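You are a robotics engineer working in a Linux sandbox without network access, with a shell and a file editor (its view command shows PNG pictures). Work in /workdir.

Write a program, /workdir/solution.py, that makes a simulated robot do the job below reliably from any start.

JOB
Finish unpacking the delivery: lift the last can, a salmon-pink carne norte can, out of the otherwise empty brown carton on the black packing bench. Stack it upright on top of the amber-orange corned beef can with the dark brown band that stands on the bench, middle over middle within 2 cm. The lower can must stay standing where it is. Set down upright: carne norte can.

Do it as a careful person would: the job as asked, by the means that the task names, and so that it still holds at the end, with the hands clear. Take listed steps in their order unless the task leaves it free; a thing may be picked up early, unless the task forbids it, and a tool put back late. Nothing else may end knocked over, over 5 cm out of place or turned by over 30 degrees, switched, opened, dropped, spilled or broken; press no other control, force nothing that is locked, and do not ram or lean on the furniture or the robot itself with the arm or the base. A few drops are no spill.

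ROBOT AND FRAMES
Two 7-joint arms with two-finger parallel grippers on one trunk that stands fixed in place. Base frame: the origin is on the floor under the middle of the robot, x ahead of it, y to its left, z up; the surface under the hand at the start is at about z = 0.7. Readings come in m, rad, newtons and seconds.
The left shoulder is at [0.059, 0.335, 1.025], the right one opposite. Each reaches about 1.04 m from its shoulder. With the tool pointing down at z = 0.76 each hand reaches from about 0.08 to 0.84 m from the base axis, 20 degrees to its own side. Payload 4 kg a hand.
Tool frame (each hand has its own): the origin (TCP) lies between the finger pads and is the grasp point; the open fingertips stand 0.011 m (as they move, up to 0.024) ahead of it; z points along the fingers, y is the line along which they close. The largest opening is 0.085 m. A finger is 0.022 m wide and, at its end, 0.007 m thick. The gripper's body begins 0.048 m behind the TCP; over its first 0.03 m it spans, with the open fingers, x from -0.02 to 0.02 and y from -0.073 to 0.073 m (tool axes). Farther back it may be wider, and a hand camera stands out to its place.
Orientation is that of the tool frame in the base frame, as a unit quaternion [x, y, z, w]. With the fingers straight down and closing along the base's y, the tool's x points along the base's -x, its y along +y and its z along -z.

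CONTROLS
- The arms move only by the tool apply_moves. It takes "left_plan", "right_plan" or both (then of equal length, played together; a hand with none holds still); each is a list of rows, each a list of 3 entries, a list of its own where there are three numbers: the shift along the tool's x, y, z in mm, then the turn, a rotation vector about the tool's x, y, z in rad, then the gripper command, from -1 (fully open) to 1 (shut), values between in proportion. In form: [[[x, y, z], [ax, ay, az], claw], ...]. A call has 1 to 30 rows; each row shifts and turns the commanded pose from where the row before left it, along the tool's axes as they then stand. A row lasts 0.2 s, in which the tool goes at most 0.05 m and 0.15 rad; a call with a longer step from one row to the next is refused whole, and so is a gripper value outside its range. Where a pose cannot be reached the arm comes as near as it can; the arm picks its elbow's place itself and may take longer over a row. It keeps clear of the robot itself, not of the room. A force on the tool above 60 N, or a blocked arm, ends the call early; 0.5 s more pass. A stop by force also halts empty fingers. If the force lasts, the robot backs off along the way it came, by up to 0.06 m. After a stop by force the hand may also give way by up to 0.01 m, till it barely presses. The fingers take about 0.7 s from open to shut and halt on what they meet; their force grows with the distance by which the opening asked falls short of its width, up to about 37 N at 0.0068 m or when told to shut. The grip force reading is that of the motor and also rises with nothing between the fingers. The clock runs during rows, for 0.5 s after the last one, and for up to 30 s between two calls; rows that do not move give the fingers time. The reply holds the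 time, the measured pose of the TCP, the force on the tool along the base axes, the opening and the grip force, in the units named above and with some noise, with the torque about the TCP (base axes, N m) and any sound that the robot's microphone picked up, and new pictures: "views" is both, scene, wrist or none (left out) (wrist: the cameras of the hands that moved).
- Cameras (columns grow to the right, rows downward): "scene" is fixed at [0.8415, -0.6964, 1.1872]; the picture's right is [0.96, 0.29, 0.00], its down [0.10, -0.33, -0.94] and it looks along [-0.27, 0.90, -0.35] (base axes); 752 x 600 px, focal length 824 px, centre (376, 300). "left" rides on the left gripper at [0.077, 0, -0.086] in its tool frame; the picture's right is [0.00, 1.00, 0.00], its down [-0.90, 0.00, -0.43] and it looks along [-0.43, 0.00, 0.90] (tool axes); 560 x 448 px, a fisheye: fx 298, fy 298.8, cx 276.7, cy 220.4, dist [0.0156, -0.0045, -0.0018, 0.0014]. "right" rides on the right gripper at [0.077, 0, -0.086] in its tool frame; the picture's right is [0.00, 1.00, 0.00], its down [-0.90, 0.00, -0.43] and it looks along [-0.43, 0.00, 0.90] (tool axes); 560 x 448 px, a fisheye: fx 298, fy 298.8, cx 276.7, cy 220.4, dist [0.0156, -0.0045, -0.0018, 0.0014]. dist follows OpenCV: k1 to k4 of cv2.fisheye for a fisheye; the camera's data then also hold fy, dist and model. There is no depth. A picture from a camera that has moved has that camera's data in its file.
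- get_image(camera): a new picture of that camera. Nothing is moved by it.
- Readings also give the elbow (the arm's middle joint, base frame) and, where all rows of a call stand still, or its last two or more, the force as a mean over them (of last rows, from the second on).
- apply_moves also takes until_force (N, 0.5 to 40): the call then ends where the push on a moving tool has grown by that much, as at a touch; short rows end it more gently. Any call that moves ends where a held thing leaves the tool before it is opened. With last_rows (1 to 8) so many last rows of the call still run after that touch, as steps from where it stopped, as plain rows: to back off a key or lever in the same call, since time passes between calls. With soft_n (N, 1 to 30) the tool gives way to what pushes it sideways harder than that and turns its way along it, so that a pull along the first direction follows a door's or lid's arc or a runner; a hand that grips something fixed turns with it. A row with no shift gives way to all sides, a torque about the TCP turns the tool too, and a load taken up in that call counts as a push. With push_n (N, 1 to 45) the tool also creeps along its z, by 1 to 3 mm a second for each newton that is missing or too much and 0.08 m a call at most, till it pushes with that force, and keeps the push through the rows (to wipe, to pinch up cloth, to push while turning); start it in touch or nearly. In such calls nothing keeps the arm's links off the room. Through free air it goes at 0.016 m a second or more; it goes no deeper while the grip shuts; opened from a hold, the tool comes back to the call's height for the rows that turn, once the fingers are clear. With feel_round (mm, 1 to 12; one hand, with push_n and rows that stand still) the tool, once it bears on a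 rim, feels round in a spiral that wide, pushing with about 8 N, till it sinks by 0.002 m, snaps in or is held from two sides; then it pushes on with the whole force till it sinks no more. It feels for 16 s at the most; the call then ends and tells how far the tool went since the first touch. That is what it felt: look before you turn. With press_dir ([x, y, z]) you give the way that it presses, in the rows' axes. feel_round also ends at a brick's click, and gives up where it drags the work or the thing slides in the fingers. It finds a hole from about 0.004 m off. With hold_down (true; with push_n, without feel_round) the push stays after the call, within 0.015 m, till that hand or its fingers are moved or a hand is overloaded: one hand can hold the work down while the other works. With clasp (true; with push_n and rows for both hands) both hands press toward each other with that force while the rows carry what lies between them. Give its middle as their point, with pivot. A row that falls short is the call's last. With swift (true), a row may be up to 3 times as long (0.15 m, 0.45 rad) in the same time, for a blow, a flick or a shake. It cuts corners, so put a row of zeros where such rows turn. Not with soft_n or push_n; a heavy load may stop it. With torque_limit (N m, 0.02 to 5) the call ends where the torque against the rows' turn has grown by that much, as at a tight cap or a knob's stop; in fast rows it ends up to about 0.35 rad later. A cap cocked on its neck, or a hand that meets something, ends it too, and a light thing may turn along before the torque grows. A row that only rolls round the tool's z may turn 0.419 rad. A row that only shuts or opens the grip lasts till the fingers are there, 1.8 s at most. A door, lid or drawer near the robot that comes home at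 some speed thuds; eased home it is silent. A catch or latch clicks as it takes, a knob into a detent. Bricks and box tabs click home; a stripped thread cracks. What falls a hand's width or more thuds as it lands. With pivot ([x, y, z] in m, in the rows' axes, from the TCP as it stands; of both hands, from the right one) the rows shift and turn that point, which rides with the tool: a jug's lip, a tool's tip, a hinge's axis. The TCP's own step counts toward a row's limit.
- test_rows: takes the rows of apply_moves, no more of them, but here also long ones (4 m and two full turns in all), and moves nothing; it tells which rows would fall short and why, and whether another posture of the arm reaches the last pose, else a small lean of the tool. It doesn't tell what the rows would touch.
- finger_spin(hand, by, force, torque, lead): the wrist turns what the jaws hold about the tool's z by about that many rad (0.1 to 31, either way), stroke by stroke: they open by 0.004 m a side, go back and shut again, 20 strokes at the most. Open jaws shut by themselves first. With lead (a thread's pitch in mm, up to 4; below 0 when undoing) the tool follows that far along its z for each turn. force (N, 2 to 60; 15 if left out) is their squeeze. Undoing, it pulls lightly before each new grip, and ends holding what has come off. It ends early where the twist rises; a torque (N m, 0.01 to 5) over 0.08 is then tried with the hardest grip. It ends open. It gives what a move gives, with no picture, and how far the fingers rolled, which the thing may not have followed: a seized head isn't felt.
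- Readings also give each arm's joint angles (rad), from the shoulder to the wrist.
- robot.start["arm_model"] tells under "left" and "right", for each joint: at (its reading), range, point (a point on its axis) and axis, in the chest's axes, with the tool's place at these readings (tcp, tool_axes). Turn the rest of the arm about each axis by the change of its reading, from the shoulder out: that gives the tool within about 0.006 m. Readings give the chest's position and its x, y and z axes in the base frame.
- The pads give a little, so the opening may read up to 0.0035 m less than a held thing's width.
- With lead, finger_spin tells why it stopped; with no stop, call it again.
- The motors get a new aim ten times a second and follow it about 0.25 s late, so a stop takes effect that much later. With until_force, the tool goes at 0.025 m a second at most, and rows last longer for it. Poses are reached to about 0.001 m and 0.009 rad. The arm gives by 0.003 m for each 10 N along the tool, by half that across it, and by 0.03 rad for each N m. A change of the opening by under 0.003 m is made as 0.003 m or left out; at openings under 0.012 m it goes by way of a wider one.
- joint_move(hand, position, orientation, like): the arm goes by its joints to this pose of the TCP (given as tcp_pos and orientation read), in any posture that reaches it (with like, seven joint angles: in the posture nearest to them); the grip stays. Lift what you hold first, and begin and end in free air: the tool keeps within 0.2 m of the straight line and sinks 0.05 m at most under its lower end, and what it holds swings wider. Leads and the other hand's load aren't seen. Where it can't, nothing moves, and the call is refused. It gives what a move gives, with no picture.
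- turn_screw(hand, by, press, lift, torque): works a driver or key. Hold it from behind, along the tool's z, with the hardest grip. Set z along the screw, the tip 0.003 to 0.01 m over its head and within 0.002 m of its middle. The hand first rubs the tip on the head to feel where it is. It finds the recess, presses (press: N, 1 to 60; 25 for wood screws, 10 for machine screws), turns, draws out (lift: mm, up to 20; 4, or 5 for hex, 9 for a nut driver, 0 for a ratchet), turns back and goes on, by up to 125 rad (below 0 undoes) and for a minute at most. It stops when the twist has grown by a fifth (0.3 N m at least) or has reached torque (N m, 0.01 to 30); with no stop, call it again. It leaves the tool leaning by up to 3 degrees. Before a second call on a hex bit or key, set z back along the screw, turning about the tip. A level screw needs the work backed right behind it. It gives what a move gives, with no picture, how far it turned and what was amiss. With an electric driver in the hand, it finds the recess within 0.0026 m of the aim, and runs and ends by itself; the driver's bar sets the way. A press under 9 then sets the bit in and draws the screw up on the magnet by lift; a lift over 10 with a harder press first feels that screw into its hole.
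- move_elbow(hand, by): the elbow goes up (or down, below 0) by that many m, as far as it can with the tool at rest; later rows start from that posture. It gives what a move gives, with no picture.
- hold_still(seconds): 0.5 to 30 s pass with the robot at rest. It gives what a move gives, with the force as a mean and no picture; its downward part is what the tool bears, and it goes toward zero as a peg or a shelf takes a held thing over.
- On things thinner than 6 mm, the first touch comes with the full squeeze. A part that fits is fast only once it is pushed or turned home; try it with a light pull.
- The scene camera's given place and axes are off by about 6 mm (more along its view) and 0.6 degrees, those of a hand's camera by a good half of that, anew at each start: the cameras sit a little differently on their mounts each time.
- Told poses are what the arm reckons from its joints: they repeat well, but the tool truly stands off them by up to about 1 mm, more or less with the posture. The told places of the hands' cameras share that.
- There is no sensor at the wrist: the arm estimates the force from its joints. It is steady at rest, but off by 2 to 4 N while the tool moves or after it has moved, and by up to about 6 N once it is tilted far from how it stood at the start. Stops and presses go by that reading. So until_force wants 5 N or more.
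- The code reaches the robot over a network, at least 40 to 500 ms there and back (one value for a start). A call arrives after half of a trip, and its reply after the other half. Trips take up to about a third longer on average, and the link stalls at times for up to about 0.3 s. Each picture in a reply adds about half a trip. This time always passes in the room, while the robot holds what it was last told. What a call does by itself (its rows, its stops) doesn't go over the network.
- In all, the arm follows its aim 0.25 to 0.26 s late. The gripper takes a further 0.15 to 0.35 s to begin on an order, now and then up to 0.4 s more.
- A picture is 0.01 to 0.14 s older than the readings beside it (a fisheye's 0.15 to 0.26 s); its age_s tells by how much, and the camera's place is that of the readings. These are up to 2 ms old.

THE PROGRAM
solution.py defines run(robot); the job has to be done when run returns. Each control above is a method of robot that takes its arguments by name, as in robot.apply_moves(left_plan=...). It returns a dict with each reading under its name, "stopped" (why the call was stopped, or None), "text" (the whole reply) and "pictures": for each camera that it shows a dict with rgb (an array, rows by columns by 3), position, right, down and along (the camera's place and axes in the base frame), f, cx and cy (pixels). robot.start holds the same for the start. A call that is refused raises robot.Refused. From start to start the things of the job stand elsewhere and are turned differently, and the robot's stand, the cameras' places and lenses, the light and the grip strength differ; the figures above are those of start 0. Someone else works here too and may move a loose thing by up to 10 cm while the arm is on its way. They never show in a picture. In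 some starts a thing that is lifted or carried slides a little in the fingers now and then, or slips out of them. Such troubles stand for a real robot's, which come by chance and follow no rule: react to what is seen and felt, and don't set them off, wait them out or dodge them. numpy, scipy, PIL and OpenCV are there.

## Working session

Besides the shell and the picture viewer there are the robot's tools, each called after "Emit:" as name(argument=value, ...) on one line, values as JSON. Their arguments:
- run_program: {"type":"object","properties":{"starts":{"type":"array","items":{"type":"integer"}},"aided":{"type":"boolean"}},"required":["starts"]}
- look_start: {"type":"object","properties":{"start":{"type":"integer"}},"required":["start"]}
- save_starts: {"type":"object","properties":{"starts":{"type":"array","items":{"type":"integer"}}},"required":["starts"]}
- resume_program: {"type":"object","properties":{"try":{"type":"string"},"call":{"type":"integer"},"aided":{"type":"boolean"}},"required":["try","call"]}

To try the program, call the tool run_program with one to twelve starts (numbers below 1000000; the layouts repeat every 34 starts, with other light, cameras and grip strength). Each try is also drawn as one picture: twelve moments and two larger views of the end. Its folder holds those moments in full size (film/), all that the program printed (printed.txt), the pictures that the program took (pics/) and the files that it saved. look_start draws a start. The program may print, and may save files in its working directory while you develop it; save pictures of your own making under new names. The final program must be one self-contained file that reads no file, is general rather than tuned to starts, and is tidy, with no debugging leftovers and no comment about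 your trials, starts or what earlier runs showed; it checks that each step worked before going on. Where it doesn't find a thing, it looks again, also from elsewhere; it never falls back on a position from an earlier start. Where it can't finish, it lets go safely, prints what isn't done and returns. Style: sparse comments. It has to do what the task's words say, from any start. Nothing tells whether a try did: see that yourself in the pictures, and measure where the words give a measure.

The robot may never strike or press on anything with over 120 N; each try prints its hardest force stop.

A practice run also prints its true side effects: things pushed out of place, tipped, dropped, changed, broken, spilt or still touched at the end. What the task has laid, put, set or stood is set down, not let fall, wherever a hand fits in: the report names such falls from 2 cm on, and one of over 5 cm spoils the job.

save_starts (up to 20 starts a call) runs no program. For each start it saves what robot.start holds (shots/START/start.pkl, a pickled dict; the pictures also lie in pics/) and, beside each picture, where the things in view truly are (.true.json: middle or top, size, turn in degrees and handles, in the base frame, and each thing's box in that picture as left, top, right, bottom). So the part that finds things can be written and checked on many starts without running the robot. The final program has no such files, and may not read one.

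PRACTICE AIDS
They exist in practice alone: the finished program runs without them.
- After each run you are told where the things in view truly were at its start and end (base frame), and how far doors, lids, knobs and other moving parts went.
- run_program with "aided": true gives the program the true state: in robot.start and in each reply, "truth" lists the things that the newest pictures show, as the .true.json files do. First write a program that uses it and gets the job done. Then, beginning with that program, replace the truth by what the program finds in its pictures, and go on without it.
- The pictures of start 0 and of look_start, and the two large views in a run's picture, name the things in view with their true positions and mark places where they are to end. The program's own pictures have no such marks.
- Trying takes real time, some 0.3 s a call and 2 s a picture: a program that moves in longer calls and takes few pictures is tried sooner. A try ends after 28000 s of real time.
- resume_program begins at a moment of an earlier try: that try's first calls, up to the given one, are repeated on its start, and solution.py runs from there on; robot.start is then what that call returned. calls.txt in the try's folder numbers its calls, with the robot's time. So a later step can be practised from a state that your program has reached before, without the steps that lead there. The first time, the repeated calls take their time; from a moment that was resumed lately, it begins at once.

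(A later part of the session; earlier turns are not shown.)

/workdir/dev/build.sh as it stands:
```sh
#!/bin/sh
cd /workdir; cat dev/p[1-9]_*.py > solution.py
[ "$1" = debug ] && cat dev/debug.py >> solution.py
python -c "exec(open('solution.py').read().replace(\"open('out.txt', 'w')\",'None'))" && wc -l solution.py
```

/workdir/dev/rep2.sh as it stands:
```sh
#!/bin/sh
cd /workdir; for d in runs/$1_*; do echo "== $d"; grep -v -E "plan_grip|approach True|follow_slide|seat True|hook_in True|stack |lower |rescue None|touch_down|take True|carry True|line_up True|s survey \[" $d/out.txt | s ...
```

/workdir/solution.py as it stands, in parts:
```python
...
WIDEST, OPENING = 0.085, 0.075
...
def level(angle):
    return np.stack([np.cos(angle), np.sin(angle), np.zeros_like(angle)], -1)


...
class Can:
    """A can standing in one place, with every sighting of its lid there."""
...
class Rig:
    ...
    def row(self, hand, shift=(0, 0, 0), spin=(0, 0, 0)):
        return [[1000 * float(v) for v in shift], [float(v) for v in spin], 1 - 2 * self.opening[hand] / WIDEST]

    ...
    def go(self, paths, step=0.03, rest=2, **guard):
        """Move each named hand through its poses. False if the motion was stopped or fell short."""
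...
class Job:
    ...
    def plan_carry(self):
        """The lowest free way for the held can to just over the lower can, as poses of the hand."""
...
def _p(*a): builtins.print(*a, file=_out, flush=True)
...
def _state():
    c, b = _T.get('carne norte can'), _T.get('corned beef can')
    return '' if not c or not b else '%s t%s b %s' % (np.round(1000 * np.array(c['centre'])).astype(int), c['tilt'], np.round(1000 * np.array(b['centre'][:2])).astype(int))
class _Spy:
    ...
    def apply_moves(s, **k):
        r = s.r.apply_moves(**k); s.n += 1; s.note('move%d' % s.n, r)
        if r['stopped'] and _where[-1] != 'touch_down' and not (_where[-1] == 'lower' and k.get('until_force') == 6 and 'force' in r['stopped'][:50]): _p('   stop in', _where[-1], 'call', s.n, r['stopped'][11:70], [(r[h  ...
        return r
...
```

```bash
cd /workdir; for s in 26 27 7 25 1 0 10 29; do echo == $s; grep -E "sight_beef|s carry|hook_in|stop in|short in|line_up|lift|stacked|refused|Trace" runs/022_start$s/out.txt | sed -e 's/  */ /g' | cut -c1-130; done
```

```text
== 26
 13 31s sight_beef 35 [-1.8 0.3 -0. ] [-0.5 0.5 -0. ] | [883 -92 748] t0 b [637 72]
 24 59s lift True [-30.1 0. 53. ] | [735 -94 974] t0 b [637 72]
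 28 65s carry True [-1.1 0.4 -0. ] | [637 72 887] t0 b [637 72]
 31 68s line_up True [-30.1 0. 52.8] 30.0 | [635 72 861] t1 b [637 72]
 38 81s hook_in True | [636 71 829] t0 b [637 72]
 41 86s stacked_lid [-0.7 0.3 84. ] | [636 71 828] t0 b [637 71]
== 27
 14 32s sight_beef -5 [ 1.2 0. -0.5] [ 0.7 -0.3 -0.5] | [883 8 748] t0 b [599 232]
 25 59s lift True [-31.6 0. 54.2] | [725 22 971] t2 b [599 232]
 29 67s carry True [ 0.9 0.1 -0.5] | [598 233 886] t2 b [599 232]
 32 70s line_up True [-34.3 -0. 54. ] 34.1 | [597 232 860] t2 b [599 232]
 38 81s hook_in True | [598 232 829] t0 b [598 232]
 41 85s stacked_lid [-0.4 0.7 84. ] | [598 232 828] t0 b [598 232]
== 7
 13 29s sight_beef 10 [-0.8 -0.2 -0.5] [-1. 0.2 -0.5] | [883 -42 748] t0 b [ 678 -131]
 24 56s lift True [-31.7 0. 54.8] | [724 -50 971] t0 b [ 678 -131]
 28 62s carry True [-1.3 -0.1 -0.5] | [ 678 -131 887] t0 b [ 678 -131]
 31 64s line_up True [-31.4 0. 54.7] 30.3 | [ 678 -131 862] t0 b [ 678 -131]
 37 75s hook_in True | [ 677 -132 828] t0 b [ 678 -131]
 40 80s stacked_lid [-0.5 -0.3 84. ] | [ 677 -132 828] t0 b [ 677 -131]
== 25
 14 31s sight_beef -15 [ 0.3 -0.9 -0.1] [-2.2 0.9 -0.1] | [883 -42 748] t0 b [ 458 -183]
 25 60s lift True [-30.9 0. 54.7] | [724 -51 973] t0 b [ 458 -183]
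 29 68s carry True [-2.2 0.7 -0.1] | [ 459 -184 885] t0 b [ 458 -183]
 32 70s line_up True [-30.9 -0. 54.8] 30.0 | [ 458 -184 862] t0 b [ 458 -183]
 38 82s hook_in True | [ 456 -184 828] t0 b [ 457 -183]
 41 86s stacked_lid [-0.6 -1.5 84. ] | [ 456 -184 828] t0 b [ 457 -183]
== 1
 12 31s sight_beef 0 [ 1. 0.2 -0. ] [ 0.5 0.1 -0. ] | [933 8 748] t0 b [618 152]
 stop in lift call 21 row 8 (left hand): the held thing left the tool; the comman [([0.9296, 0.0101, 0.8903], [-1.0, -1.1, -0.7])]
 21 57s lift False [-54.9 -0. 57.4] | [938 0 748] t0 b [618 152]
 32 82s sight_beef 0 [ 0.6 0.1 -0.2] [ 0.5 0.3 -0.2] | [938 0 748] t0 b [618 152]
 43 113s lift True [-56.1 -0. 56.7] | [785 8 972] t0 b [618 152]
 47 121s carry True [ 0.2 0.3 -0.2] | [617 152 885] t1 b [618 152]
 50 124s line_up True [-58.4 -0. 58.7] 44.9 | [619 153 862] t1 b [618 152]
 57 139s hook_in True | [617 152 829] t1 b [618 152]
 60 144s stacked_lid [-0. 0.3 84. ] | [617 152 828] t0 b [618 152]
== 0
 14 33s sight_beef 10 [-0.2 0. -0.1] [ 0.2 0. -0.1] | [883 -42 748] t0 b [691 21]
 25 61s lift True [-29.7 -0. 52.6] | [725 -50 973] t0 b [691 21]
 29 66s carry True [ 0. 0.3 -0.1] | [691 21 885] t0 b [691 21]
 32 69s line_up True [-30. -0. 52.3] 30.0 | [691 21 860] t0 b [691 21]
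 40 84s hook_in True | [690 21 828] t0 b [690 21]
 43 89s stacked_lid [-0.1 -0.2 84. ] | [690 21 828] t0 b [690 21]
== 10
 14 34s sight_beef 25 [-0.8 -0.8 0. ] [-0.3 0.4 0. ] | [ 883 -142 748] t0 b [466 77]
 25 63s lift True [-37.6 0. 57. ] | [ 722 -153 967] t2 b [466 77]
 29 69s carry True [-0.1 0.8 0. ] | [467 76 887] t1 b [466 77]
 32 72s line_up True [-37.6 -0. 57.3] 31.7 | [467 76 862] t1 b [466 77]
 39 85s hook_in True | [465 76 829] t1 b [466 77]
 42 90s stacked_lid [ 0.6 0.1 84. ] | [466 76 828] t0 b [466 77]
== 29
 12 31s sight_beef 15 [ 0.4 0.7 -0.2] [ 0.3 0.6 -0.2] | [883 -92 748] t0 b [663 -1]
 23 60s lift True [-30.1 -0. 53.2] | [735 -96 972] t0 b [663 -1]
 27 66s carry True [ 0.4 1.2 -0.2] | [662 -2 883] t1 b [663 -1]
 30 69s line_up True [-32.3 -0. 54.9] 29.5 | [665 0 861] t1 b [663 -1]
 36 82s hook_in True | [662 -1 829] t0 b [663 -1]
 39 86s stacked_lid [ 0.2 0.1 84. ] | [663 -1 828] t0 b [663 -1]
```

```bash
cd /workdir && cat > dev/exp_paths.py <<'EOF'

# ---- dev only: exercises the rarely used branches
_todo = {'move': 1, 'drop': 1}
_sb = Job.sight_beef
def _sb2(self):
    _sb(self)
    if _todo['move']:
        _todo['move'] = 0
        rng = np.random.default_rng(int(1e6 * self.beef.top[0]))
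        off = rng.uniform(0.01, 0.1) * level(np.array(rng.uniform(0.5, 1.5) * np.pi))
        can = self.beef; can.gone = True
        fake = Can(can.top + off); fake.votes = ['beef'] * 3
        fake.sightings = [(v, seen + off @ v.axes) for v, seen in can.sightings]
        self.cans.append(fake); self.standing = [c for c in self.standing if c is not can] + [fake]
        self.beef, self.aim, self.aim_from_side = fake, self.aim + off, self.aim_from_side + off
        _p('   beef belief off by', off * 1000)
Job.sight_beef = _sb2
EOF
cat > dev/exp_slip.py <<'EOF'

# ---- dev only: lets the can go once during the carry, to practise the recovery
_drops = [1]
_carry = Job.carry
def _carry2(self):
    if not _drops[0]: return _carry(self)
    _drops[0] -= 1
    rig, hand = self.rig, self.hand
    rng = np.random.default_rng(int(rig.reading['clock'] * 1000) + int(1e4 * self.beef.top[0]))
    rows = rig.rows(hand, self.plan_carry(), 0.025)
    k = int(rng.integers(0, max(1, len(rows) - 5)))
    rig.opening[hand] = OPENING
    for r in rows[k:]: r[2] = rig.row(hand)[2]
    rig.reading.update(rig.robot.apply_moves(**{hand + '_plan': rows[:k + 3]}))
    rig.go({hand: []}, rest=10)
    _p('   DROPPED at row', k, 'of', len(rows), _state())
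    return False
Job.carry = _carry2
EOF
sh dev/build.sh debug && cat dev/exp_paths.py >> solution.py && python -c "import solution"
```

```text
1225 solution.py
```

Emit:
run_program(starts=[4,16,33], aided=true)

```text
start 4: the program ran to its end; ended at 134 s after 63 calls; force stops 0; side effects: none; picture: runs/023_start4/film.png
truly, at the start (base frame, m): carne norte can middle [0.883, -0.042, 0.748], turned -90.0 degrees; corned beef can middle [0.587, 0.128, 0.744], turned 10.0 degrees; tomato sardine can middle [0.56, -0.18, 0.744], turned -90.0 degrees; corn chip bag middle [0.698, 0.345, 0.887], turned 101.0 degrees; corn chip bag middle [0.696, 0.355, 0.846], turned 90.0 degrees; cheese puff bag middle [0.681, 0.438, 0.877], turned -97.0 degrees; snack carton right flap middle [0.762, 0.206, 0.843], turned to 184.0 degrees (shut 0.0, open 130.0); can carton front flap middle [0.744, -0.049, 0.833], turned to 252.0 degrees (shut 0.0, open 130.0); snack carton front flap middle [0.616, 0.443, 0.792], turned to 250.0 degrees (shut 0.0, open 130.0); cracker bag middle [0.713, 0.371, 0.813], turned -76.0 degrees; choco bite bag middle [0.714, 0.303, 0.751], turned -82.0 degrees; can carton right flap middle [0.867, -0.232, 0.838], turned to 232.0 degrees (shut 0.0, open 130.0); mackerel can middle [0.515, 0.49, 0.744], turned -71.0 degrees; can carton left flap middle [0.838, 0.149, 0.904], turned to 118.0 degrees (shut 0.0, open 130.0); cracker bag middle [0.723, 0.346, 0.736], turned -106.0 degrees; corn chip bag middle [0.717, 0.423, 0.774], turned 154.0 degrees
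truly, at the end (base frame, m): carne norte can middle [0.585, 0.129, 0.828], turned -73.0 degrees; corned beef can middle [0.586, 0.128, 0.744], turned 9.0 degrees; corn chip bag middle [0.698, 0.345, 0.887], turned 101.0 degrees; snack carton right flap middle [0.762, 0.206, 0.843], turned to 184.0 degrees (shut 0.0, open 130.0); corn chip bag middle [0.696, 0.355, 0.846], turned 90.0 degrees; can carton left flap middle [0.838, 0.149, 0.904], turned to 118.0 degrees (shut 0.0, open 130.0); cheese puff bag middle [0.681, 0.438, 0.877], turned -97.0 degrees; snack carton front flap middle [0.616, 0.443, 0.792], turned to 250.0 degrees (shut 0.0, open 130.0); can carton front flap middle [0.744, -0.049, 0.833], turned to 252.0 degrees (shut 0.0, open 130.0); cracker bag middle [0.713, 0.371, 0.813], turned -76.0 degrees; wafer bag middle [0.684, 0.544, 0.896], turned -101.0 degrees; mackerel can middle [0.515, 0.49, 0.744], turned -71.0 degrees; choco bite bag middle [0.843, 0.306, 0.876], turned -107.0 degrees; choco bite bag middle [0.714, 0.303, 0.751], turned -82.0 degrees; corn chip bag middle [0.717, 0.423, 0.774], turned 154.0 degrees; cheese puff bag middle [0.815, 0.346, 0.846], turned 85.0 degrees
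truly, parts that move: snack carton right flap turns from 0 (shut) to 130 (open) degrees: 184 at the start, 184 to 184 on the way, 184 at the end; can carton front flap turns from 0 (shut) to 130 (open) degrees: 252 at the start, 252 to 252 on the way, 252 at the end; snack carton front flap turns from 0 (shut) to 130 (open) degrees: 250 at the start, 250 to 250 on the way, 250 at the end; can carton right flap turns from 0 (shut) to 130 (open) degrees: 232 at the start, 232 to 232 on the way, 232 at the end; can carton left flap turns from 0 (shut) to 130 (open) degrees: 118 at the start, 118 to 118 on the way, 118 at the end; can carton back flap turns from 0 (shut) to 130 (open) degrees: 106 at the start, 106 to 106 on the way, 106 at the end
Done: the carne norte can stands on the corned beef can.

start 16: the program ran to its end; ended at 98 s after 52 calls; force stops 0; side effects: none; picture: runs/023_start16/film.png
truly, at the start (base frame, m): carne norte can middle [0.883, -0.042, 0.748], turned -90.0 degrees; corned beef can middle [0.672, -0.164, 0.744], turned -49.0 degrees; tomato sardine can middle [0.56, -0.18, 0.744], turned -90.0 degrees; corn chip bag middle [0.698, 0.345, 0.887], turned 101.0 degrees; snack carton right flap middle [0.762, 0.206, 0.843], turned to 184.0 degrees (shut 0.0, open 130.0); corn chip bag middle [0.696, 0.355, 0.846], turned 90.0 degrees; cheese puff bag middle [0.681, 0.438, 0.877], turned -97.0 degrees; can carton front flap middle [0.744, -0.05, 0.833], turned to 252.0 degrees (shut 0.0, open 130.0); can carton left flap middle [0.838, 0.148, 0.904], turned to 118.0 degrees (shut 0.0, open 130.0); cracker bag middle [0.713, 0.37, 0.813], turned -76.0 degrees; snack carton front flap middle [0.616, 0.443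, 0.792], turned to 250.0 degrees (shut 0.0, open 130.0); choco bite bag middle [0.714, 0.303, 0.751], turned -82.0 degrees
truly, at the end (base frame, m): carne norte can middle [0.671, -0.164, 0.828], turned -110.0 degrees; corned beef can middle [0.671, -0.164, 0.744], turned -49.0 degrees; can carton front flap middle [0.744, -0.05, 0.833], turned to 252.0 degrees (shut 0.0, open 130.0); can carton right flap middle [0.867, -0.233, 0.838], turned to 232.0 degrees (shut 0.0, open 130.0); can carton left flap middle [0.838, 0.148, 0.904], turned to 118.0 degrees (shut 0.0, open 130.0); tomato sardine can middle [0.56, -0.18, 0.744], turned -90.0 degrees; snack carton right flap middle [0.762, 0.206, 0.843], turned to 184.0 degrees (shut 0.0, open 130.0); can carton back flap middle [0.944, -0.021, 0.916], turned to 106.0 degrees (shut 0.0, open 130.0); can carton middle [0.84, -0.055, 0.786], turned -90.0 degrees; meat loaf can middle [1.02, -0.196, 1.03], turned -15.0 degrees; afritada can middle [1.021, -0.141, 1.03], turned -142.0 degrees; chili sardine can middle [1.019, -0.085, 1.034], turned 48.0 degrees; smoked sardine can middle [1.02, -0.196, 0.946], turned -152.0 degrees; corn chip bag middle [0.698, 0.345, 0.887], turned 101.0 degrees; spanish sardine can middle [1.021, -0.141, 0.946], turned -40.0 degrees; corn oil sardine can middle [1.019, -0.085, 0.946], turned -82.0 degrees
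truly, parts that move: snack carton right flap turns from 0 (shut) to 130 (open) degrees: 184 at the start, 184 to 184 on the way, 184 at the end; can carton front flap turns from 0 (shut) to 130 (open) degrees: 252 at the start, 252 to 252 on the way, 252 at the end; can carton left flap turns from 0 (shut) to 130 (open) degrees: 118 at the start, 118 to 118 on the way, 118 at the end; snack carton front flap turns from 0 (shut) to 130 (open) degrees: 250 at the start, 250 to 250 on the way, 250 at the end; can carton right flap turns from 0 (shut) to 130 (open) degrees: 232 at the start, 232 to 232 on the way, 232 at the end; can carton back flap turns from 0 (shut) to 130 (open) degrees: 106 at the start, 106 to 106 on the way, 106 at the end
Done: the carne norte can stands on the corned beef can.

start 33: the program ran to its end; ended at 95 s after 51 calls; force stops 0; side effects: none; picture: runs/023_start33/film.png
truly, at the start (base frame, m): carne norte can middle [0.883, -0.042, 0.748], turned -90.0 degrees; corned beef can middle [0.505, -0.102, 0.744], turned -121.0 degrees; tomato sardine can middle [0.56, -0.18, 0.744], turned -90.0 degrees; corn chip bag middle [0.698, 0.345, 0.887], turned 101.0 degrees; corn chip bag middle [0.696, 0.355, 0.846], turned 90.0 degrees; snack carton right flap middle [0.762, 0.206, 0.843], turned to 184.0 degrees (shut 0.0, open 130.0); cheese puff bag middle [0.681, 0.438, 0.877], turned -97.0 degrees; cracker bag middle [0.713, 0.37, 0.813], turned -76.0 degrees; snack carton front flap middle [0.616, 0.443, 0.792], turned to 250.0 degrees (shut 0.0, open 130.0); can carton front flap middle [0.744, -0.05, 0.833], turned to 252.0 degrees (shut 0.0, open 130.0); can carton left flap middle [0.838,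 0.148, 0.904], turned to 118.0 degrees (shut 0.0, open 130.0)
truly, at the end (base frame, m): carne norte can middle [0.504, -0.104, 0.828], turned -105.0 degrees; corned beef can middle [0.504, -0.103, 0.744], turned -121.0 degrees; tomato sardine can middle [0.56, -0.18, 0.744], turned -90.0 degrees; can carton front flap middle [0.744, -0.05, 0.833], turned to 252.0 degrees (shut 0.0, open 130.0); snack carton right flap middle [0.762, 0.206, 0.843], turned to 184.0 degrees (shut 0.0, open 130.0); corn chip bag middle [0.698, 0.345, 0.887], turned 101.0 degrees; corn chip bag middle [0.696, 0.355, 0.846], turned 90.0 degrees; can carton left flap middle [0.838, 0.148, 0.904], turned to 118.0 degrees (shut 0.0, open 130.0); can carton right flap middle [0.867, -0.233, 0.838], turned to 232.0 degrees (shut 0.0, open 130.0); choco bite bag middle [0.714, 0.303, 0.751], turned -82.0 degrees; cracker bag middle [0.713, 0.37, 0.813], turned -76.0 degrees; can carton middle [0.841, -0.055, 0.786], turned -90.0 degrees; cheese puff bag middle [0.681, 0.438, 0.877], turned -97.0 degrees
truly, parts that move: snack carton right flap turns from 0 (shut) to 130 (open) degrees: 184 at the start, 184 to 184 on the way, 184 at the end; snack carton front flap turns from 0 (shut) to 130 (open) degrees: 250 at the start, 250 to 250 on the way, 250 at the end; can carton front flap turns from 0 (shut) to 130 (open) degrees: 252 at the start, 252 to 252 on the way, 252 at the end; can carton left flap turns from 0 (shut) to 130 (open) degrees: 118 at the start, 118 to 118 on the way, 118 at the end; can carton right flap turns from 0 (shut) to 130 (open) degrees: 232 at the start, 232 to 232 on the way, 232 at the end; can carton back flap turns from 0 (shut) to 130 (open) degrees: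 106 at the start, 106 to 106 on the way, 106 at the end
Done: the carne norte can stands on the corned beef can.
```

```bash
cd /workdir && for s in 4 16 33; do echo == $s; grep -E "belief|survey|find_beef|sight_beef|s carry|hook_in|stop in|short in|line_up|lift|stacked|refused|Trace|put_back" runs/023_start$s/out.txt | sed -e 's/\[\[0\..*|/|/' -e 's/  */ /g' | cut -c1-130; done; sh dev/build.sh debug && cat dev/exp_slip.py >> solution.py && python -c "import solution"
```

```text
== 4
 11 24s survey [-0.6 0.8 -0.3] [-0.8 0.7 0. ] 0.33 | [883 -42 748] t0 b [587 128]
 14 33s sight_beef 20 [-1.1 0.1 -0.1] [-1. 0.6 -0.1] | [883 -42 748] t0 b [587 128]
 beef belief off by [-35.4 -4.4 0. ]
 stop in lift call 23 row 8 (right hand): the held thing left the tool; the comma [([0.8786, -0.0415, 0.8728], [0.3, 0.3, -0.6])]
 23 55s lift False [-31.5 0. 54.5] | [886 -37 748] t0 b [587 128]
 31 71s survey [-1.1 0.4 -0. ] [-1.1 0.5 0.2] 0.34 | [886 -37 748] t0 b [587 128]
 34 79s sight_beef 20 [-1.3 0.3 0. ] [-1.1 0.7 0. ] | [886 -37 748] t0 b [587 128]
 45 106s lift True [-31.6 0. 52.4] | [727 -49 971] t0 b [587 128]
 49 112s carry True [-1.4 0.9 0. ] | [588 129 885] t0 b [587 128]
 52 115s line_up True [-31.8 0. 53.3] 31.0 | [587 129 861] t1 b [587 128]
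 59 127s hook_in True | [585 129 829] t0 b [586 128]
 62 132s stacked_lid [-0.2 0.5 84. ] | [585 129 828] t0 b [586 128]
== 16
 10 22s survey [0.1 2.5 0.1] [ 0.3 0.9 -0.1] 0.34 | [883 -42 748] t0 b [ 672 -164]
 13 30s sight_beef 10 [0.2 0.5 0. ] [-0.4 2. 0. ] | [883 -42 748] t0 b [ 672 -164]
 beef belief off by [-23.2 -39.8 0. ]
 24 57s lift True [-29.8 0. 53.4] | [720 -50 974] t0 b [ 672 -164]
 28 64s carry False [-23.6 -37.8 0. ] | [ 647 -203 886] t0 b [ 672 -164]
 32 68s find_beef None | [ 574 -209 939] t0 b [ 672 -164]
 35 71s sight_beef 10 [0.4 0.9 0.3] [0.2 1.1 0.3] | [ 597 -177 939] t0 b [ 672 -164]
 39 76s carry True [0.3 1.4 0.3] | [ 672 -163 878] t0 b [ 672 -164]
 42 78s line_up True [-30.7 -0. 54.1] 30.3 | [ 671 -163 862] t0 b [ 672 -164]
 48 90s hook_in True | [ 670 -164 829] t0 b [ 671 -164]
 51 95s stacked_lid [ 0.1 0.8 84. ] | [ 671 -164 828] t0 b [ 671 -164]
== 33
 9 21s survey [ 1.3 -1.7 0.1] [ 1.6 -2.2 0.1] 0.33 | [883 -42 748] t0 b [ 505 -102]
 12 29s sight_beef 15 [ 1.4 -1.3 0.2] [ 1.2 -2. 0.2] | [883 -42 748] t0 b [ 505 -102]
 beef belief off by [-2.4 92.5 0. ]
 23 56s lift True [-31.4 0. 54.3] | [722 -53 973] t0 b [ 505 -102]
 27 62s carry False [-1.2 90.5 0.2] | [504 -11 886] t0 b [ 505 -102]
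 31 67s find_beef None | [432 -36 950] t0 b [ 505 -102]
 34 70s sight_beef 15 [ 1.4 -1.5 0.6] [ 1.2 -1.6 0.6] | [ 432 -123 950] t0 b [ 505 -102]
 38 74s carry True [ 1.1 -1.4 0.6] | [ 505 -103 887] t1 b [ 505 -102]
 41 77s line_up True [-31.2 0. 55.4] 30.2 | [ 505 -104 864] t0 b [ 505 -102]
 47 88s hook_in True | [ 504 -104 828] t0 b [ 504 -103]
 50 93s stacked_lid [-0.7 -1.1 84. ] | [ 504 -104 828] t0 b [ 504 -103]
1225 solution.py
```

Emit:
run_program(starts=[6,9,14,19,24,29], aided=true)

```text
start 6: the program ran to its end; ended at 182 s after 82 calls; force stops 0; side effects: none; picture: runs/024_start6/film.png
truly, at the start (base frame, m): carne norte can middle [0.883, -0.092, 0.748], turned -90.0 degrees; corned beef can middle [0.573, 0.158, 0.744], turned 15.0 degrees; tomato sardine can middle [0.56, -0.23, 0.744], turned -90.0 degrees; can carton front flap middle [0.744, -0.099, 0.833], turned to 252.0 degrees (shut 0.0, open 130.0); corn chip bag middle [0.698, 0.295, 0.887], turned 101.0 degrees; corn chip bag middle [0.696, 0.305, 0.846], turned 90.0 degrees; cheese puff bag middle [0.681, 0.388, 0.877], turned -97.0 degrees; snack carton right flap middle [0.762, 0.156, 0.843], turned to 184.0 degrees (shut 0.0, open 130.0); snack carton front flap middle [0.616, 0.393, 0.792], turned to 250.0 degrees (shut 0.0, open 130.0); cracker bag middle [0.713, 0.321, 0.813], turned -76.0 degrees; can carton right flap middle [0.867, -0.282, 0.838], turned to 232.0 degrees (shut 0.0, open 130.0)
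truly, at the end (base frame, m): carne norte can middle [0.572, 0.158, 0.828], turned -131.0 degrees; corned beef can middle [0.573, 0.158, 0.744], turned 15.0 degrees; corn chip bag middle [0.698, 0.295, 0.887], turned 101.0 degrees; corn chip bag middle [0.696, 0.305, 0.846], turned 90.0 degrees; snack carton right flap middle [0.762, 0.156, 0.843], turned to 184.0 degrees (shut 0.0, open 130.0); cheese puff bag middle [0.681, 0.388, 0.877], turned -97.0 degrees; snack carton front flap middle [0.616, 0.393, 0.792], turned to 250.0 degrees (shut 0.0, open 130.0); wafer bag middle [0.684, 0.494, 0.896], turned -101.0 degrees; can carton left flap middle [0.838, 0.099, 0.904], turned to 118.0 degrees (shut 0.0, open 130.0); cracker bag middle [0.713, 0.321, 0.813], turned -76.0 degrees; mackerel can middle [0.515, 0.44, 0.744], turned -71.0 degrees; choco bite bag middle [0.702, 0.435, 0.839], turned 169.0 degrees; choco bite bag middle [0.714, 0.253, 0.751], turned -82.0 degrees; choco bite bag middle [0.843, 0.256, 0.876], turned -107.0 degrees; milk candy bag middle [0.699, 0.502, 0.863], turned -14.0 degrees; cheese puff bag middle [0.815, 0.296, 0.846], turned 85.0 degrees
truly, parts that move: can carton front flap turns from 0 (shut) to 130 (open) degrees: 252 at the start, 252 to 257.9 on the way, 257.9 at the end; snack carton right flap turns from 0 (shut) to 130 (open) degrees: 184 at the start, 184 to 184 on the way, 184 at the end; snack carton front flap turns from 0 (shut) to 130 (open) degrees: 250 at the start, 250 to 250 on the way, 250 at the end; can carton right flap turns from 0 (shut) to 130 (open) degrees: 232 at the start, 232 to 232 on the way, 232 at the end; can carton left flap turns from 0 (shut) to 130 (open) degrees: 118 at the start,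 118 to 118 on the way, 118 at the end; can carton back flap turns from 0 (shut) to 130 (open) degrees: 106 at the start, 106 to 106 on the way, 106 at the end
Done: the carne norte can stands on the corned beef can.

start 9: the program ran to its end; ended at 341 s after 158 calls; force stops 0; side effects: none; picture: runs/024_start9/film.png
truly, at the start (base frame, m): carne norte can middle [0.883, 0.008, 0.748], turned -90.0 degrees; corned beef can middle [0.505, 0.03, 0.744], turned 9.0 degrees; tomato sardine can middle [0.56, -0.13, 0.744], turned -90.0 degrees; can carton front flap middle [0.744, 0.0, 0.833], turned to 252.0 degrees (shut 0.0, open 130.0); can carton right flap middle [0.867, -0.183, 0.838], turned to 232.0 degrees (shut 0.0, open 130.0); corn chip bag middle [0.698, 0.395, 0.887], turned 101.0 degrees; snack carton right flap middle [0.762, 0.256, 0.843], turned to 184.0 degrees (shut 0.0, open 130.0); corn chip bag middle [0.696, 0.405, 0.846], turned 90.0 degrees; can carton left flap middle [0.838, 0.198, 0.904], turned to 118.0 degrees (shut 0.0, open 130.0)
truly, at the end (base frame, m): carne norte can middle [0.503, 0.029, 0.828], turned 69.0 degrees; corned beef can middle [0.502, 0.03, 0.744], turned 10.0 degrees; tomato sardine can middle [0.56, -0.13, 0.744], turned -90.0 degrees; can carton front flap middle [0.747, 0.001, 0.832], turned to 256.2 degrees (shut 0.0, open 130.0); snack carton right flap middle [0.762, 0.256, 0.843], turned to 184.0 degrees (shut 0.0, open 130.0); can carton left flap middle [0.838, 0.198, 0.904], turned to 118.0 degrees (shut 0.0, open 130.0); can carton middle [0.841, -0.005, 0.786], turned -90.0 degrees; corn chip bag middle [0.698, 0.395, 0.887], turned 101.0 degrees; can carton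 right flap middle [0.867, -0.183, 0.838], turned to 232.0 degrees (shut 0.0, open 130.0)
truly, parts that move: can carton front flap turns from 0 (shut) to 130 (open) degrees: 252 at the start, 252 to 256.2 on the way, 256.2 at the end; can carton right flap turns from 0 (shut) to 130 (open) degrees: 232 at the start, 232 to 232 on the way, 232 at the end; snack carton right flap turns from 0 (shut) to 130 (open) degrees: 184 at the start, 184 to 184 on the way, 184 at the end; can carton left flap turns from 0 (shut) to 130 (open) degrees: 118 at the start, 118 to 118 on the way, 118 at the end; snack carton front flap turns from 0 (shut) to 130 (open) degrees: 250 at the start, 250 to 250 on the way, 250 at the end; can carton back flap turns from 0 (shut) to 130 (open) degrees: 106 at the start, 106 to 106 on the way, 106 at the end
Done: the carne norte can stands on the corned beef can.

start 14: the program ran to its end; ended at 305 s after 119 calls; force stops 0; side effects: none; picture: runs/024_start14/film.png
truly, at the start (base frame, m): carne norte can middle [0.883, -0.042, 0.748], turned -90.0 degrees; corned beef can middle [0.496, -0.07, 0.744], turned 47.0 degrees; corn chip bag middle [0.698, 0.345, 0.887], turned 101.0 degrees; tomato sardine can middle [0.56, -0.18, 0.744], turned -90.0 degrees; corn chip bag middle [0.696, 0.355, 0.846], turned 90.0 degrees; snack carton right flap middle [0.762, 0.206, 0.843], turned to 184.0 degrees (shut 0.0, open 130.0); cheese puff bag middle [0.681, 0.438, 0.877], turned -97.0 degrees; can carton left flap middle [0.838, 0.148, 0.904], turned to 118.0 degrees (shut 0.0, open 130.0); cracker bag middle [0.713, 0.37, 0.813], turned -76.0 degrees; choco bite bag middle [0.714, 0.303, 0.751], turned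 -82.0 degrees; snack carton front flap middle [0.616, 0.443, 0.792], turned to 250.0 degrees (shut 0.0, open 130.0); can carton front flap middle [0.744, -0.05, 0.833], turned to 252.0 degrees (shut 0.0, open 130.0); choco bite bag middle [0.843, 0.305, 0.876], turned -107.0 degrees; cheese puff bag middle [0.815, 0.346, 0.846], turned 85.0 degrees; choco bite bag middle [0.824, 0.417, 0.912], turned 128.0 degrees; can carton right flap middle [0.867, -0.233, 0.838], turned to 232.0 degrees (shut 0.0, open 130.0)
truly, at the end (base frame, m): carne norte can middle [0.494, -0.072, 0.828], turned 8.0 degrees; corned beef can middle [0.495, -0.072, 0.744], turned 45.0 degrees; tomato sardine can middle [0.56, -0.18, 0.744], turned -90.0 degrees; can carton front flap middle [0.745, -0.049, 0.833], turned to 251.7 degrees (shut 0.0, open 130.0); snack carton right flap middle [0.762, 0.206, 0.843], turned to 184.0 degrees (shut 0.0, open 130.0); can carton left flap middle [0.84, 0.149, 0.904], turned to 118.0 degrees (shut 0.0, open 130.0); can carton middle [0.842, -0.055, 0.786], turned -90.0 degrees; can carton right flap middle [0.868, -0.232, 0.838], turned to 232.0 degrees (shut 0.0, open 130.0)
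truly, parts that move: snack carton right flap turns from 0 (shut) to 130 (open) degrees: 184 at the start, 184 to 184 on the way, 184 at the end; can carton left flap turns from 0 (shut) to 130 (open) degrees: 118 at the start, 118 to 118 on the way, 118 at the end; snack carton front flap turns from 0 (shut) to 130 (open) degrees: 250 at the start, 250 to 250 on the way, 250 at the end; can carton front flap turns from 0 (shut) to 130 (open) degrees: 252 at the start, 251.7 to 252 on the way, 251.7 at the end; can carton right flap turns from 0 (shut) to 130 (open) degrees: 232 at the start, 232 to 232 on the way, 232 at the end; can carton back flap turns from 0 (shut) to 130 (open) degrees: 106 at the start, 105.9 to 106 on the way, 105.9 at the end
Done: the carne norte can stands on the corned beef can.

start 19: the program ran to its end; ended at 200 s after 87 calls; force stops 0; side effects: none; picture: runs/024_start19/film.png
truly, at the start (base frame, m): carne norte can middle [0.883, -0.042, 0.748], turned -90.0 degrees; corned beef can middle [0.661, -0.167, 0.744], turned 165.0 degrees; corn chip bag middle [0.698, 0.345, 0.887], turned 101.0 degrees; corn chip bag middle [0.696, 0.355, 0.846], turned 90.0 degrees; snack carton right flap middle [0.762, 0.206, 0.843], turned to 184.0 degrees (shut 0.0, open 130.0); cheese puff bag middle [0.681, 0.438, 0.877], turned -97.0 degrees; cracker bag middle [0.713, 0.37, 0.813], turned -76.0 degrees; tomato sardine can middle [0.56, -0.18, 0.744], turned -90.0 degrees; choco bite bag middle [0.714, 0.303, 0.751], turned -82.0 degrees; snack carton front flap middle [0.616, 0.443, 0.792], turned to 250.0 degrees (shut 0.0, open 130.0); can carton left flap middle [0.838, 0.148, 0.904], turned to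 118.0 degrees (shut 0.0, open 130.0); can carton front flap middle [0.744, -0.05, 0.833], turned to 252.0 degrees (shut 0.0, open 130.0); choco bite bag middle [0.843, 0.305, 0.876], turned -107.0 degrees; cheese puff bag middle [0.815, 0.346, 0.846], turned 85.0 degrees; mackerel can middle [0.515, 0.49, 0.744], turned -71.0 degrees; choco bite bag middle [0.824, 0.417, 0.912], turned 128.0 degrees
truly, at the end (base frame, m): carne norte can middle [0.66, -0.168, 0.828], turned -24.0 degrees; corned beef can middle [0.661, -0.167, 0.744], turned 165.0 degrees; can carton front flap middle [0.748, -0.049, 0.832], turned to 256.9 degrees (shut 0.0, open 130.0); can carton right flap middle [0.867, -0.233, 0.838], turned to 232.0 degrees (shut 0.0, open 130.0); tomato sardine can middle [0.56, -0.18, 0.744], turned -90.0 degrees; can carton left flap middle [0.838, 0.148, 0.904], turned to 118.0 degrees (shut 0.0, open 130.0); snack carton right flap middle [0.762, 0.206, 0.843], turned to 184.0 degrees (shut 0.0, open 130.0); can carton back flap middle [0.944, -0.021, 0.916], turned to 106.0 degrees (shut 0.0, open 130.0); can carton middle [0.841, -0.055, 0.786], turned -90.0 degrees; meat loaf can middle [1.02, -0.196, 1.03], turned -15.0 degrees; afritada can middle [1.021, -0.141, 1.03], turned -142.0 degrees; corn chip bag middle [0.698, 0.345, 0.887], turned 101.0 degrees; smoked sardine can middle [1.02, -0.196, 0.946], turned -152.0 degrees; chili sardine can middle [1.019, -0.085, 1.034], turned 48.0 degrees; spanish sardine can middle [1.021, -0.141, 0.946], turned -40.0 degrees; corn oil sardine can middle [1.019, -0.085, 0.946], turned -82.0 degrees
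truly, parts that move: snack carton right flap turns from 0 (shut) to 130 (open) degrees: 184 at the start, 184 to 184 on the way, 184 at the end; snack carton front flap turns from 0 (shut) to 130 (open) degrees: 250 at the start, 250 to 250 on the way, 250 at the end; can carton left flap turns from 0 (shut) to 130 (open) degrees: 118 at the start, 118 to 118 on the way, 118 at the end; can carton front flap turns from 0 (shut) to 130 (open) degrees: 252 at the start, 252 to 256.9 on the way, 256.9 at the end; can carton right flap turns from 0 (shut) to 130 (open) degrees: 232 at the start, 232 to 232 on the way, 232 at the end; can carton back flap turns from 0 (shut) to 130 (open) degrees: 106 at the start, 106 to 106 on the way, 106 at the end
Done: the carne norte can stands on the corned beef can.

start 24: the program ran to its end; ended at 245 s after 101 calls; force stops 0; side effects: none; picture: runs/024_start24/film.png
truly, at the start (base frame, m): carne norte can middle [0.883, -0.042, 0.748], turned -90.0 degrees; corned beef can middle [0.469, 0.023, 0.744], turned 96.0 degrees; tomato sardine can middle [0.56, -0.18, 0.744], turned -90.0 degrees; corn chip bag middle [0.698, 0.345, 0.887], turned 101.0 degrees; corn chip bag middle [0.696, 0.355, 0.846], turned 90.0 degrees; cheese puff bag middle [0.681, 0.438, 0.877], turned -97.0 degrees; can carton front flap middle [0.744, -0.05, 0.833], turned to 252.0 degrees (shut 0.0, open 130.0); snack carton right flap middle [0.762, 0.206, 0.843], turned to 184.0 degrees (shut 0.0, open 130.0); snack carton front flap middle [0.616, 0.443, 0.792], turned to 250.0 degrees (shut 0.0, open 130.0); cracker bag middle [0.713, 0.37, 0.813], turned -76.0 degrees; wafer bag middle [0.684, 0.544, 0.896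], turned -101.0 degrees; choco bite bag middle [0.714, 0.303, 0.751], turned -82.0 degrees; can carton left flap middle [0.838, 0.148, 0.904], turned to 118.0 degrees (shut 0.0, open 130.0); can carton right flap middle [0.867, -0.233, 0.838], turned to 232.0 degrees (shut 0.0, open 130.0); mackerel can middle [0.515, 0.49, 0.744], turned -71.0 degrees; choco bite bag middle [0.824, 0.417, 0.912], turned 128.0 degrees
truly, at the end (base frame, m): carne norte can middle [0.468, 0.022, 0.828], turned -10.0 degrees; corned beef can middle [0.468, 0.023, 0.744], turned 96.0 degrees; corn chip bag middle [0.698, 0.345, 0.887], turned 101.0 degrees; corn chip bag middle [0.696, 0.355, 0.846], turned 90.0 degrees; cheese puff bag middle [0.681, 0.438, 0.877], turned -97.0 degrees; tomato sardine can middle [0.56, -0.18, 0.744], turned -90.0 degrees; snack carton right flap middle [0.762, 0.206, 0.843], turned to 184.0 degrees (shut 0.0, open 130.0); snack carton front flap middle [0.616, 0.443, 0.792], turned to 250.0 degrees (shut 0.0, open 130.0); cracker bag middle [0.713, 0.37, 0.813], turned -76.0 degrees; can carton front flap middle [0.775, -0.04, 0.832], turned to 258.0 degrees (shut 0.0, open 130.0); choco bite bag middle [0.714, 0.303, 0.751], turned -82.0 degrees; mackerel can middle [0.515, 0.49, 0.744], turned -71.0 degrees; cracker bag middle [0.723, 0.346, 0.736], turned -106.0 degrees; wafer bag middle [0.684, 0.544, 0.896], turned -101.0 degrees; cheese puff bag middle [0.815, 0.346, 0.846], turned 85.0 degrees; choco bite bag middle [0.843, 0.305, 0.876], turned -107.0 degrees
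truly, parts that move: can carton front flap turns from 0 (shut) to 130 (open) degrees: 252 at the start, 252 to 258 on the way, 258 at the end; snack carton right flap turns from 0 (shut) to 130 (open) degrees: 184 at the start, 184 to 184 on the way, 184 at the end; snack carton front flap turns from 0 (shut) to 130 (open) degrees: 250 at the start, 250 to 250 on the way, 250 at the end; can carton left flap turns from 0 (shut) to 130 (open) degrees: 118 at the start, 118 to 118 on the way, 118 at the end; can carton right flap turns from 0 (shut) to 130 (open) degrees: 232 at the start, 232 to 232 on the way, 232 at the end; can carton back flap turns from 0 (shut) to 130 (open) degrees: 106 at the start, 104.3 to 106 on the way, 104.3 at the end
Done: the carne norte can stands on the corned beef can.

start 29: the program ran to its end; ended at 103 s after 46 calls; force stops 0; side effects: can top tipped; can top tipped; can top was pushed out of place; can top was dropped, not set down; picture: runs/024_start29/film.png
truly, at the start (base frame, m): carne norte can middle [0.883, -0.092, 0.748], turned -90.0 degrees; corned beef can middle [0.663, -0.001, 0.744], turned 76.0 degrees; corn chip bag middle [0.698, 0.295, 0.887], turned 101.0 degrees; tomato sardine can middle [0.56, -0.23, 0.744], turned -90.0 degrees; corn chip bag middle [0.696, 0.305, 0.846], turned 90.0 degrees; cheese puff bag middle [0.681, 0.388, 0.877], turned -97.0 degrees; snack carton front flap middle [0.616, 0.393, 0.792], turned to 250.0 degrees (shut 0.0, open 130.0); can carton front flap middle [0.744, -0.099, 0.833], turned to 252.0 degrees (shut 0.0, open 130.0); cracker bag middle [0.713, 0.321, 0.813], turned -76.0 degrees; snack carton right flap middle [0.762,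 0.156, 0.843], turned to 184.0 degrees (shut 0.0, open 130.0); mackerel can middle [0.515, 0.44, 0.744], turned -71.0 degrees; choco bite bag middle [0.714, 0.253, 0.751], turned -82.0 degrees; wafer bag middle [0.684, 0.494, 0.896], turned -101.0 degrees
truly, at the end (base frame, m): carne norte can middle [0.473, -0.22, 0.727], turned 68.0 degrees; corned beef can middle [0.615, 0.052, 0.727], turned 36.0 degrees; cheese puff bag middle [0.681, 0.388, 0.877], turned -97.0 degrees; wafer bag middle [0.684, 0.494, 0.896], turned -101.0 degrees; corn chip bag middle [0.698, 0.295, 0.887], turned 101.0 degrees; milk candy bag middle [0.699, 0.502, 0.863], turned -14.0 degrees; snack carton front flap middle [0.616, 0.393, 0.792], turned to 250.0 degrees (shut 0.0, open 130.0); corn chip bag middle [0.696, 0.305, 0.846], turned 90.0 degrees; mackerel can middle [0.515, 0.44, 0.744], turned -71.0 degrees; cracker bag middle [0.713, 0.321, 0.813], turned -76.0 degrees; choco bite bag middle [0.824, 0.368, 0.912], turned 128.0 degrees; tomato sardine can middle [0.56, -0.23, 0.744], turned -90.0 degrees; cheese puff bag middle [0.815, 0.296, 0.846], turned 85.0 degrees; choco bite bag middle [0.84, 0.384, 0.856], turned 88.0 degrees; corn chip bag middle [0.829, 0.457, 0.833], turned -78.0 degrees; prawn cracker bag middle [0.84, 0.521, 0.868], turned 34.0 degrees
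truly, parts that move: snack carton front flap turns from 0 (shut) to 130 (open) degrees: 250 at the start, 250 to 250 on the way, 250 at the end; can carton front flap turns from 0 (shut) to 130 (open) degrees: 252 at the start, 252 to 257.2 on the way, 257.2 at the end; snack carton right flap turns from 0 (shut) to 130 (open) degrees: 184 at the start, 184 to 184 on the way, 184 at the end; can carton left flap turns from 0 (shut) to 130 (open) degrees: 118 at the start, 118 to 118 on the way, 118 at the end; can carton right flap turns from 0 (shut) to 130 (open) degrees: 232 at the start, 232 to 232 on the way, 232 at the end; can carton back flap turns from 0 (shut) to 130 (open) degrees: 106 at the start, 106 to 106 on the way, 106 at the end
Not done: the carne norte can is not stacked, as no standing corned beef can is in sight.
```

```bash
cd /workdir && for s in 24 9 14 29; do echo == $s; grep -E "DROPPED|FALLEN|plan_res|plan_flight|rescue|s carry|hook_in|stop in|short in|lift|refused|Trace|put_back|approach False" runs/024_start$s/out.txt | sed -e 's/\[\[0\..*|/|/' -e 's/  */ /g' | cut -c1-140 | tail -n +2; done
```

```text
== 24
 DROPPED at row 3 of 14 [740 85 726] t90 b [469 23]
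 35 76s survey 'FALLEN' [ 3. -0. 0.3] [ 1. -0.2 0. ] [-0.6 0.1 -0.3] 0.29 | [740 85 726] t90 b [469 23]
 35 76s plan_rescue 'left' [732.1 86.7 732.9] 12 45 | [740 85 726] t90 b [469 23]
 41 104s plan_rest 'left' [604.1 30.8 732.8] -70 42 | [685 90 731] t90 b [469 23]
 41 104s plan_flight 0.785 | [685 90 731] t90 b [469 23]
 46 119s rescue None | [608 21 727] t90 b [469 23]
 53 134s survey 'FALLEN' [ 0. -1. -0.7] [ 0.3 -0.9 0. ] [-0.6 0.1 -0.3] 0.28 | [608 21 727] t90 b [469 23]
 53 134s plan_rescue 'right' [611.6 9.6 729.3] -71 -38 | [608 21 727] t90 b [469 23]
 58 159s plan_rest 'right' [625.7 -11.4 755. ] -40 52 | [609 22 726] t90 b [469 23]
 58 159s plan_flight 0.785 | [609 22 726] t90 b [469 23]
 63 171s rescue None | [628 -13 744] t0 b [469 23]
 83 217s lift True [-10.1 0. 62.3] | [628 -13 887] t0 b [469 23]
 87 222s carry True [-0.6 0. -0.3] | [469 23 886] t0 b [469 23]
 97 237s hook_in True | [468 22 829] t0 b [469 23]
== 9
 DROPPED at row 1 of 11 [688 -73 727] t90 b [505 30]
 35 82s survey 'FALLEN' [-6. -1. -0.7] [-0.2 -1. 0. ] [-0.8 0.3 -1.5] 0.34 | [688 -73 727] t90 b [505 30]
 35 82s plan_rescue 'right' [678.6 -95.7 732.9] 81 37 | [688 -73 727] t90 b [505 30]
 40 109s plan_rest 'right' [622. 91.5 766. ] -80 -52 | [682 -71 726] t90 b [505 30]
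 40 109s plan_flight 0.935 | [682 -71 726] t90 b [505 30]
 46 134s rescue None | [621 102 744] t0 b [505 30]
 66 183s lift True [-9.9 0. 61.3] | [621 101 885] t0 b [505 30]
 70 190s carry True [-0.3 -0.4 -1.4] | [504 31 884] t0 b [505 30]
 79 206s hook_in False | [504 30 828] t0 b [504 30]
 89 222s hook_in False | [502 31 828] t0 b [503 30]
 99 239s hook_in False | [507 30 832] t1 b [502 31]
109 255s hook_in False | [503 29 829] t0 b [502 30]
119 271s hook_in False | [504 31 832] t0 b [502 30]
131 290s hook_in False | [504 31 831] t3 b [503 30]
145 316s carry True [-0.1 -0.7 -1.3] | [502 29 888] t1 b [502 30]
154 333s hook_in True | [503 29 829] t1 b [502 30]
== 14
 DROPPED at row 4 of 11 [ 691 -182 727] t90 b [496 -70]
 37 79s survey 'FALLEN' [ 1. -1. -0.7] [ 0.9 -0.4 0. ] [-0.9 -0.6 0. ] 0.36 | [ 691 -182 727] t90 b [496 -70]
 37 79s plan_rescue 'right' [ 681.7 -179.1 729.3] -21 26 | [ 691 -182 727] t90 b [496 -70]
 43 106s plan_rest 'right' [622.4 -2.9 729.3] 100 26 | [ 680 -184 726] t90 b [496 -70]
 43 106s plan_flight 0.91 | [ 680 -184 726] t90 b [496 -70]
 stop in lower call 46 row 17 (right hand): the held thing left the tool; the comm [([0.6217, -0.0032, 0.8337], [1.2, -1.2, -0.9])]
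 48 123s rescue None | [602 99 727] t90 b [496 -70]
 55 137s survey 'FALLEN' [-3. 1. -0.7] [-0.2 1. 0. ] [-0.9 -0.6 0. ] 0.36 | [602 99 727] t90 b [496 -70]
 55 137s plan_rescue 'left' [603.2 78.4 729.3] -79 22 | [602 99 727] t90 b [496 -70]
 60 163s plan_rest 'left' [572.1 49.4 729.3] -60 22 | [600 99 726] t90 b [496 -70]
 60 163s plan_flight 0.785 | [600 99 726] t90 b [496 -70]
 65 176s rescue None | [564 68 727] t90 b [496 -70]
 72 190s survey 'FALLEN' [-2. 2. -0.7] [-0.5 0.9 0. ] [-0.9 -0.7 0. ] 0.36 | [564 68 727] t90 b [496 -70]
 72 190s plan_rescue 'left' [556.5 79.5 729.3] -60 38 | [564 68 727] t90 b [496 -70]
 77 215s plan_rest 'left' [560.5 71.4 755. ] 100 -52 | [564 68 726] t90 b [496 -70]
 77 215s plan_flight 0.835 | [564 68 726] t90 b [496 -70]
 82 232s rescue None | [560 70 744] t0 b [496 -70]
102 278s lift True [-9.7 0. 61. ] | [560 69 887] t0 b [496 -70]
106 283s carry True [-1.1 -1.7 -0.2] | [495 -72 886] t0 b [496 -70]
115 298s hook_in True | [494 -72 828] t0 b [495 -72]
== 29
 DROPPED at row 1 of 10 [ 473 -220 727] t90 b [615 52]
```

```bash
cd /workdir && grep -E "touch_down|line_up|hook_in|s take|stacked|sight_beef" runs/024_start9/out.txt | sed -e 's/  */ /g' | cut -c1-110 | tail -n +3 | head -16; echo; for d in runs/022* runs/023* runs/024* runs/021* runs/019*; do echo -n "$(basename $d): "; grep -E "touch_down" $d/out.txt | awk '{printf "%s(%s) ", $4, $9}'; grep "line_up" $d/out.txt | head -1 | sed -e 's/.*\] \([0-9.]*\) |.*/tilt \1/' | tr -d '\n'; echo; done | cut -c1-150
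```

```text
 30 74s stacked_lid False | [688 -73 727] t90 b [505 30]
 56 158s sight_beef -15 [-0.5 0.1 -1.4] [ 0. -0. -1.4] | [621 102 744] t0 b [505 30]
 64 180s take True [-1. 0.4 -0.5] [-0.1 -0.1 -0. ] 0.0528 | [621 101 744] t0 b [505 30]
 73 193s line_up True [-10.9 -0. 61. ] 10.4 | [503 31 859] t0 b [505 30]
 75 199s touch_down -2.2 | [503 30 831] t9 b [505 30]
 79 206s touch_down 1.2 | [504 30 828] t0 b [504 30]
 79 206s hook_in False | [504 30 828] t0 b [504 30]
 83 209s line_up True [-11.4 -0. 61.5] 10.4 | [504 30 859] t1 b [504 30]
 85 215s touch_down -1.9 | [501 32 831] t9 b [504 30]
 89 222s touch_down 1.5 | [502 31 828] t0 b [503 30]
 89 222s hook_in False | [502 31 828] t0 b [503 30]
 93 226s line_up True [-10.7 -0. 61.5] 10.5 | [506 30 860] t1 b [502 31]
 95 232s touch_down -2.4 | [504 29 832] t10 b [502 30]
 99 239s touch_down -1.9 | [507 30 832] t1 b [502 31]
 99 239s hook_in False | [507 30 832] t1 b [502 31]
103 242s line_up True [-10.3 -0. 60.9] 10.8 | [504 29 860] t0 b [502 31]

022_start0: -2.2(t9) 1.6(t0) tilt 30.0
022_start1: 0.1(t10) 3.9(t1) tilt 44.9
022_start10: -0.5(t10) 3.1(t1) tilt 31.7
022_start25: -0.6(831]) 3.0(828]) tilt 30.0
022_start26: -0.7(t9) 2.6(t0) tilt 30.0
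022_start27: -0.6(t9) 3.2(t0) tilt 34.1
022_start29: -1.8(t9) 2.0(t0) tilt 29.5
022_start7: -0.5(832]) 3.3(828]) tilt 30.3
023_start16: 0.0(832]) 3.7(829]) tilt 30.3
023_start33: 1.4(831]) 4.9(828]) tilt 30.2
023_start4: -1.4(t9) 2.0(t0) tilt 31.0
024_start14: -0.4(t9) 3.3(t0) tilt 9.8
024_start19: -0.5(831]) 3.4(828]) tilt 9.9
024_start24: -0.7(t9) 2.9(t0) tilt 10.0
024_start29: 
024_start6: -1.9(t10) 1.5(t1) tilt 10.9
024_start9: -2.2(t9) 1.2(t0) -1.9(t9) 1.5(t0) -2.4(t10) -1.9(t1) -3.8(t10) 1.2(t0) -4.1(t9) -2.6(t0) -2.6(t10) -1.5(t3) 2.3(t7) 5.2(t1) tilt 10.4
021_start10: -1.0(t9) 2.8(t0) tilt 11.4
021_start2: -0.6(t9) 3.1(t0) tilt 30.1
021_start26: -1.1(t9) 2.6(t0) tilt 30.1
021_start29: 
021_start7: -1.1(831]) 2.2(828]) tilt 30.0
019_start1: -3.9(t6) -0.6(t3) 0.5(t8) 4.2(t0) tilt 44.0
019_start12: -1.3(t10) 2.1(t1) tilt 28.9
019_start18: -1.5(t9) 2.5(t0) tilt 30.8
019_start26: -1.6(t9) 2.2(t0) tilt 30.4
019_start3: 0.2(t10) 3.6(t0) tilt 29.0
019_start31: -0.5(t10) 3.3(t0) tilt 29.7
019_start39: -0.6(t9) 2.9(t0) tilt 32.0
019_start5: -1.3(t9) 2.7(t0) tilt 31.0
```

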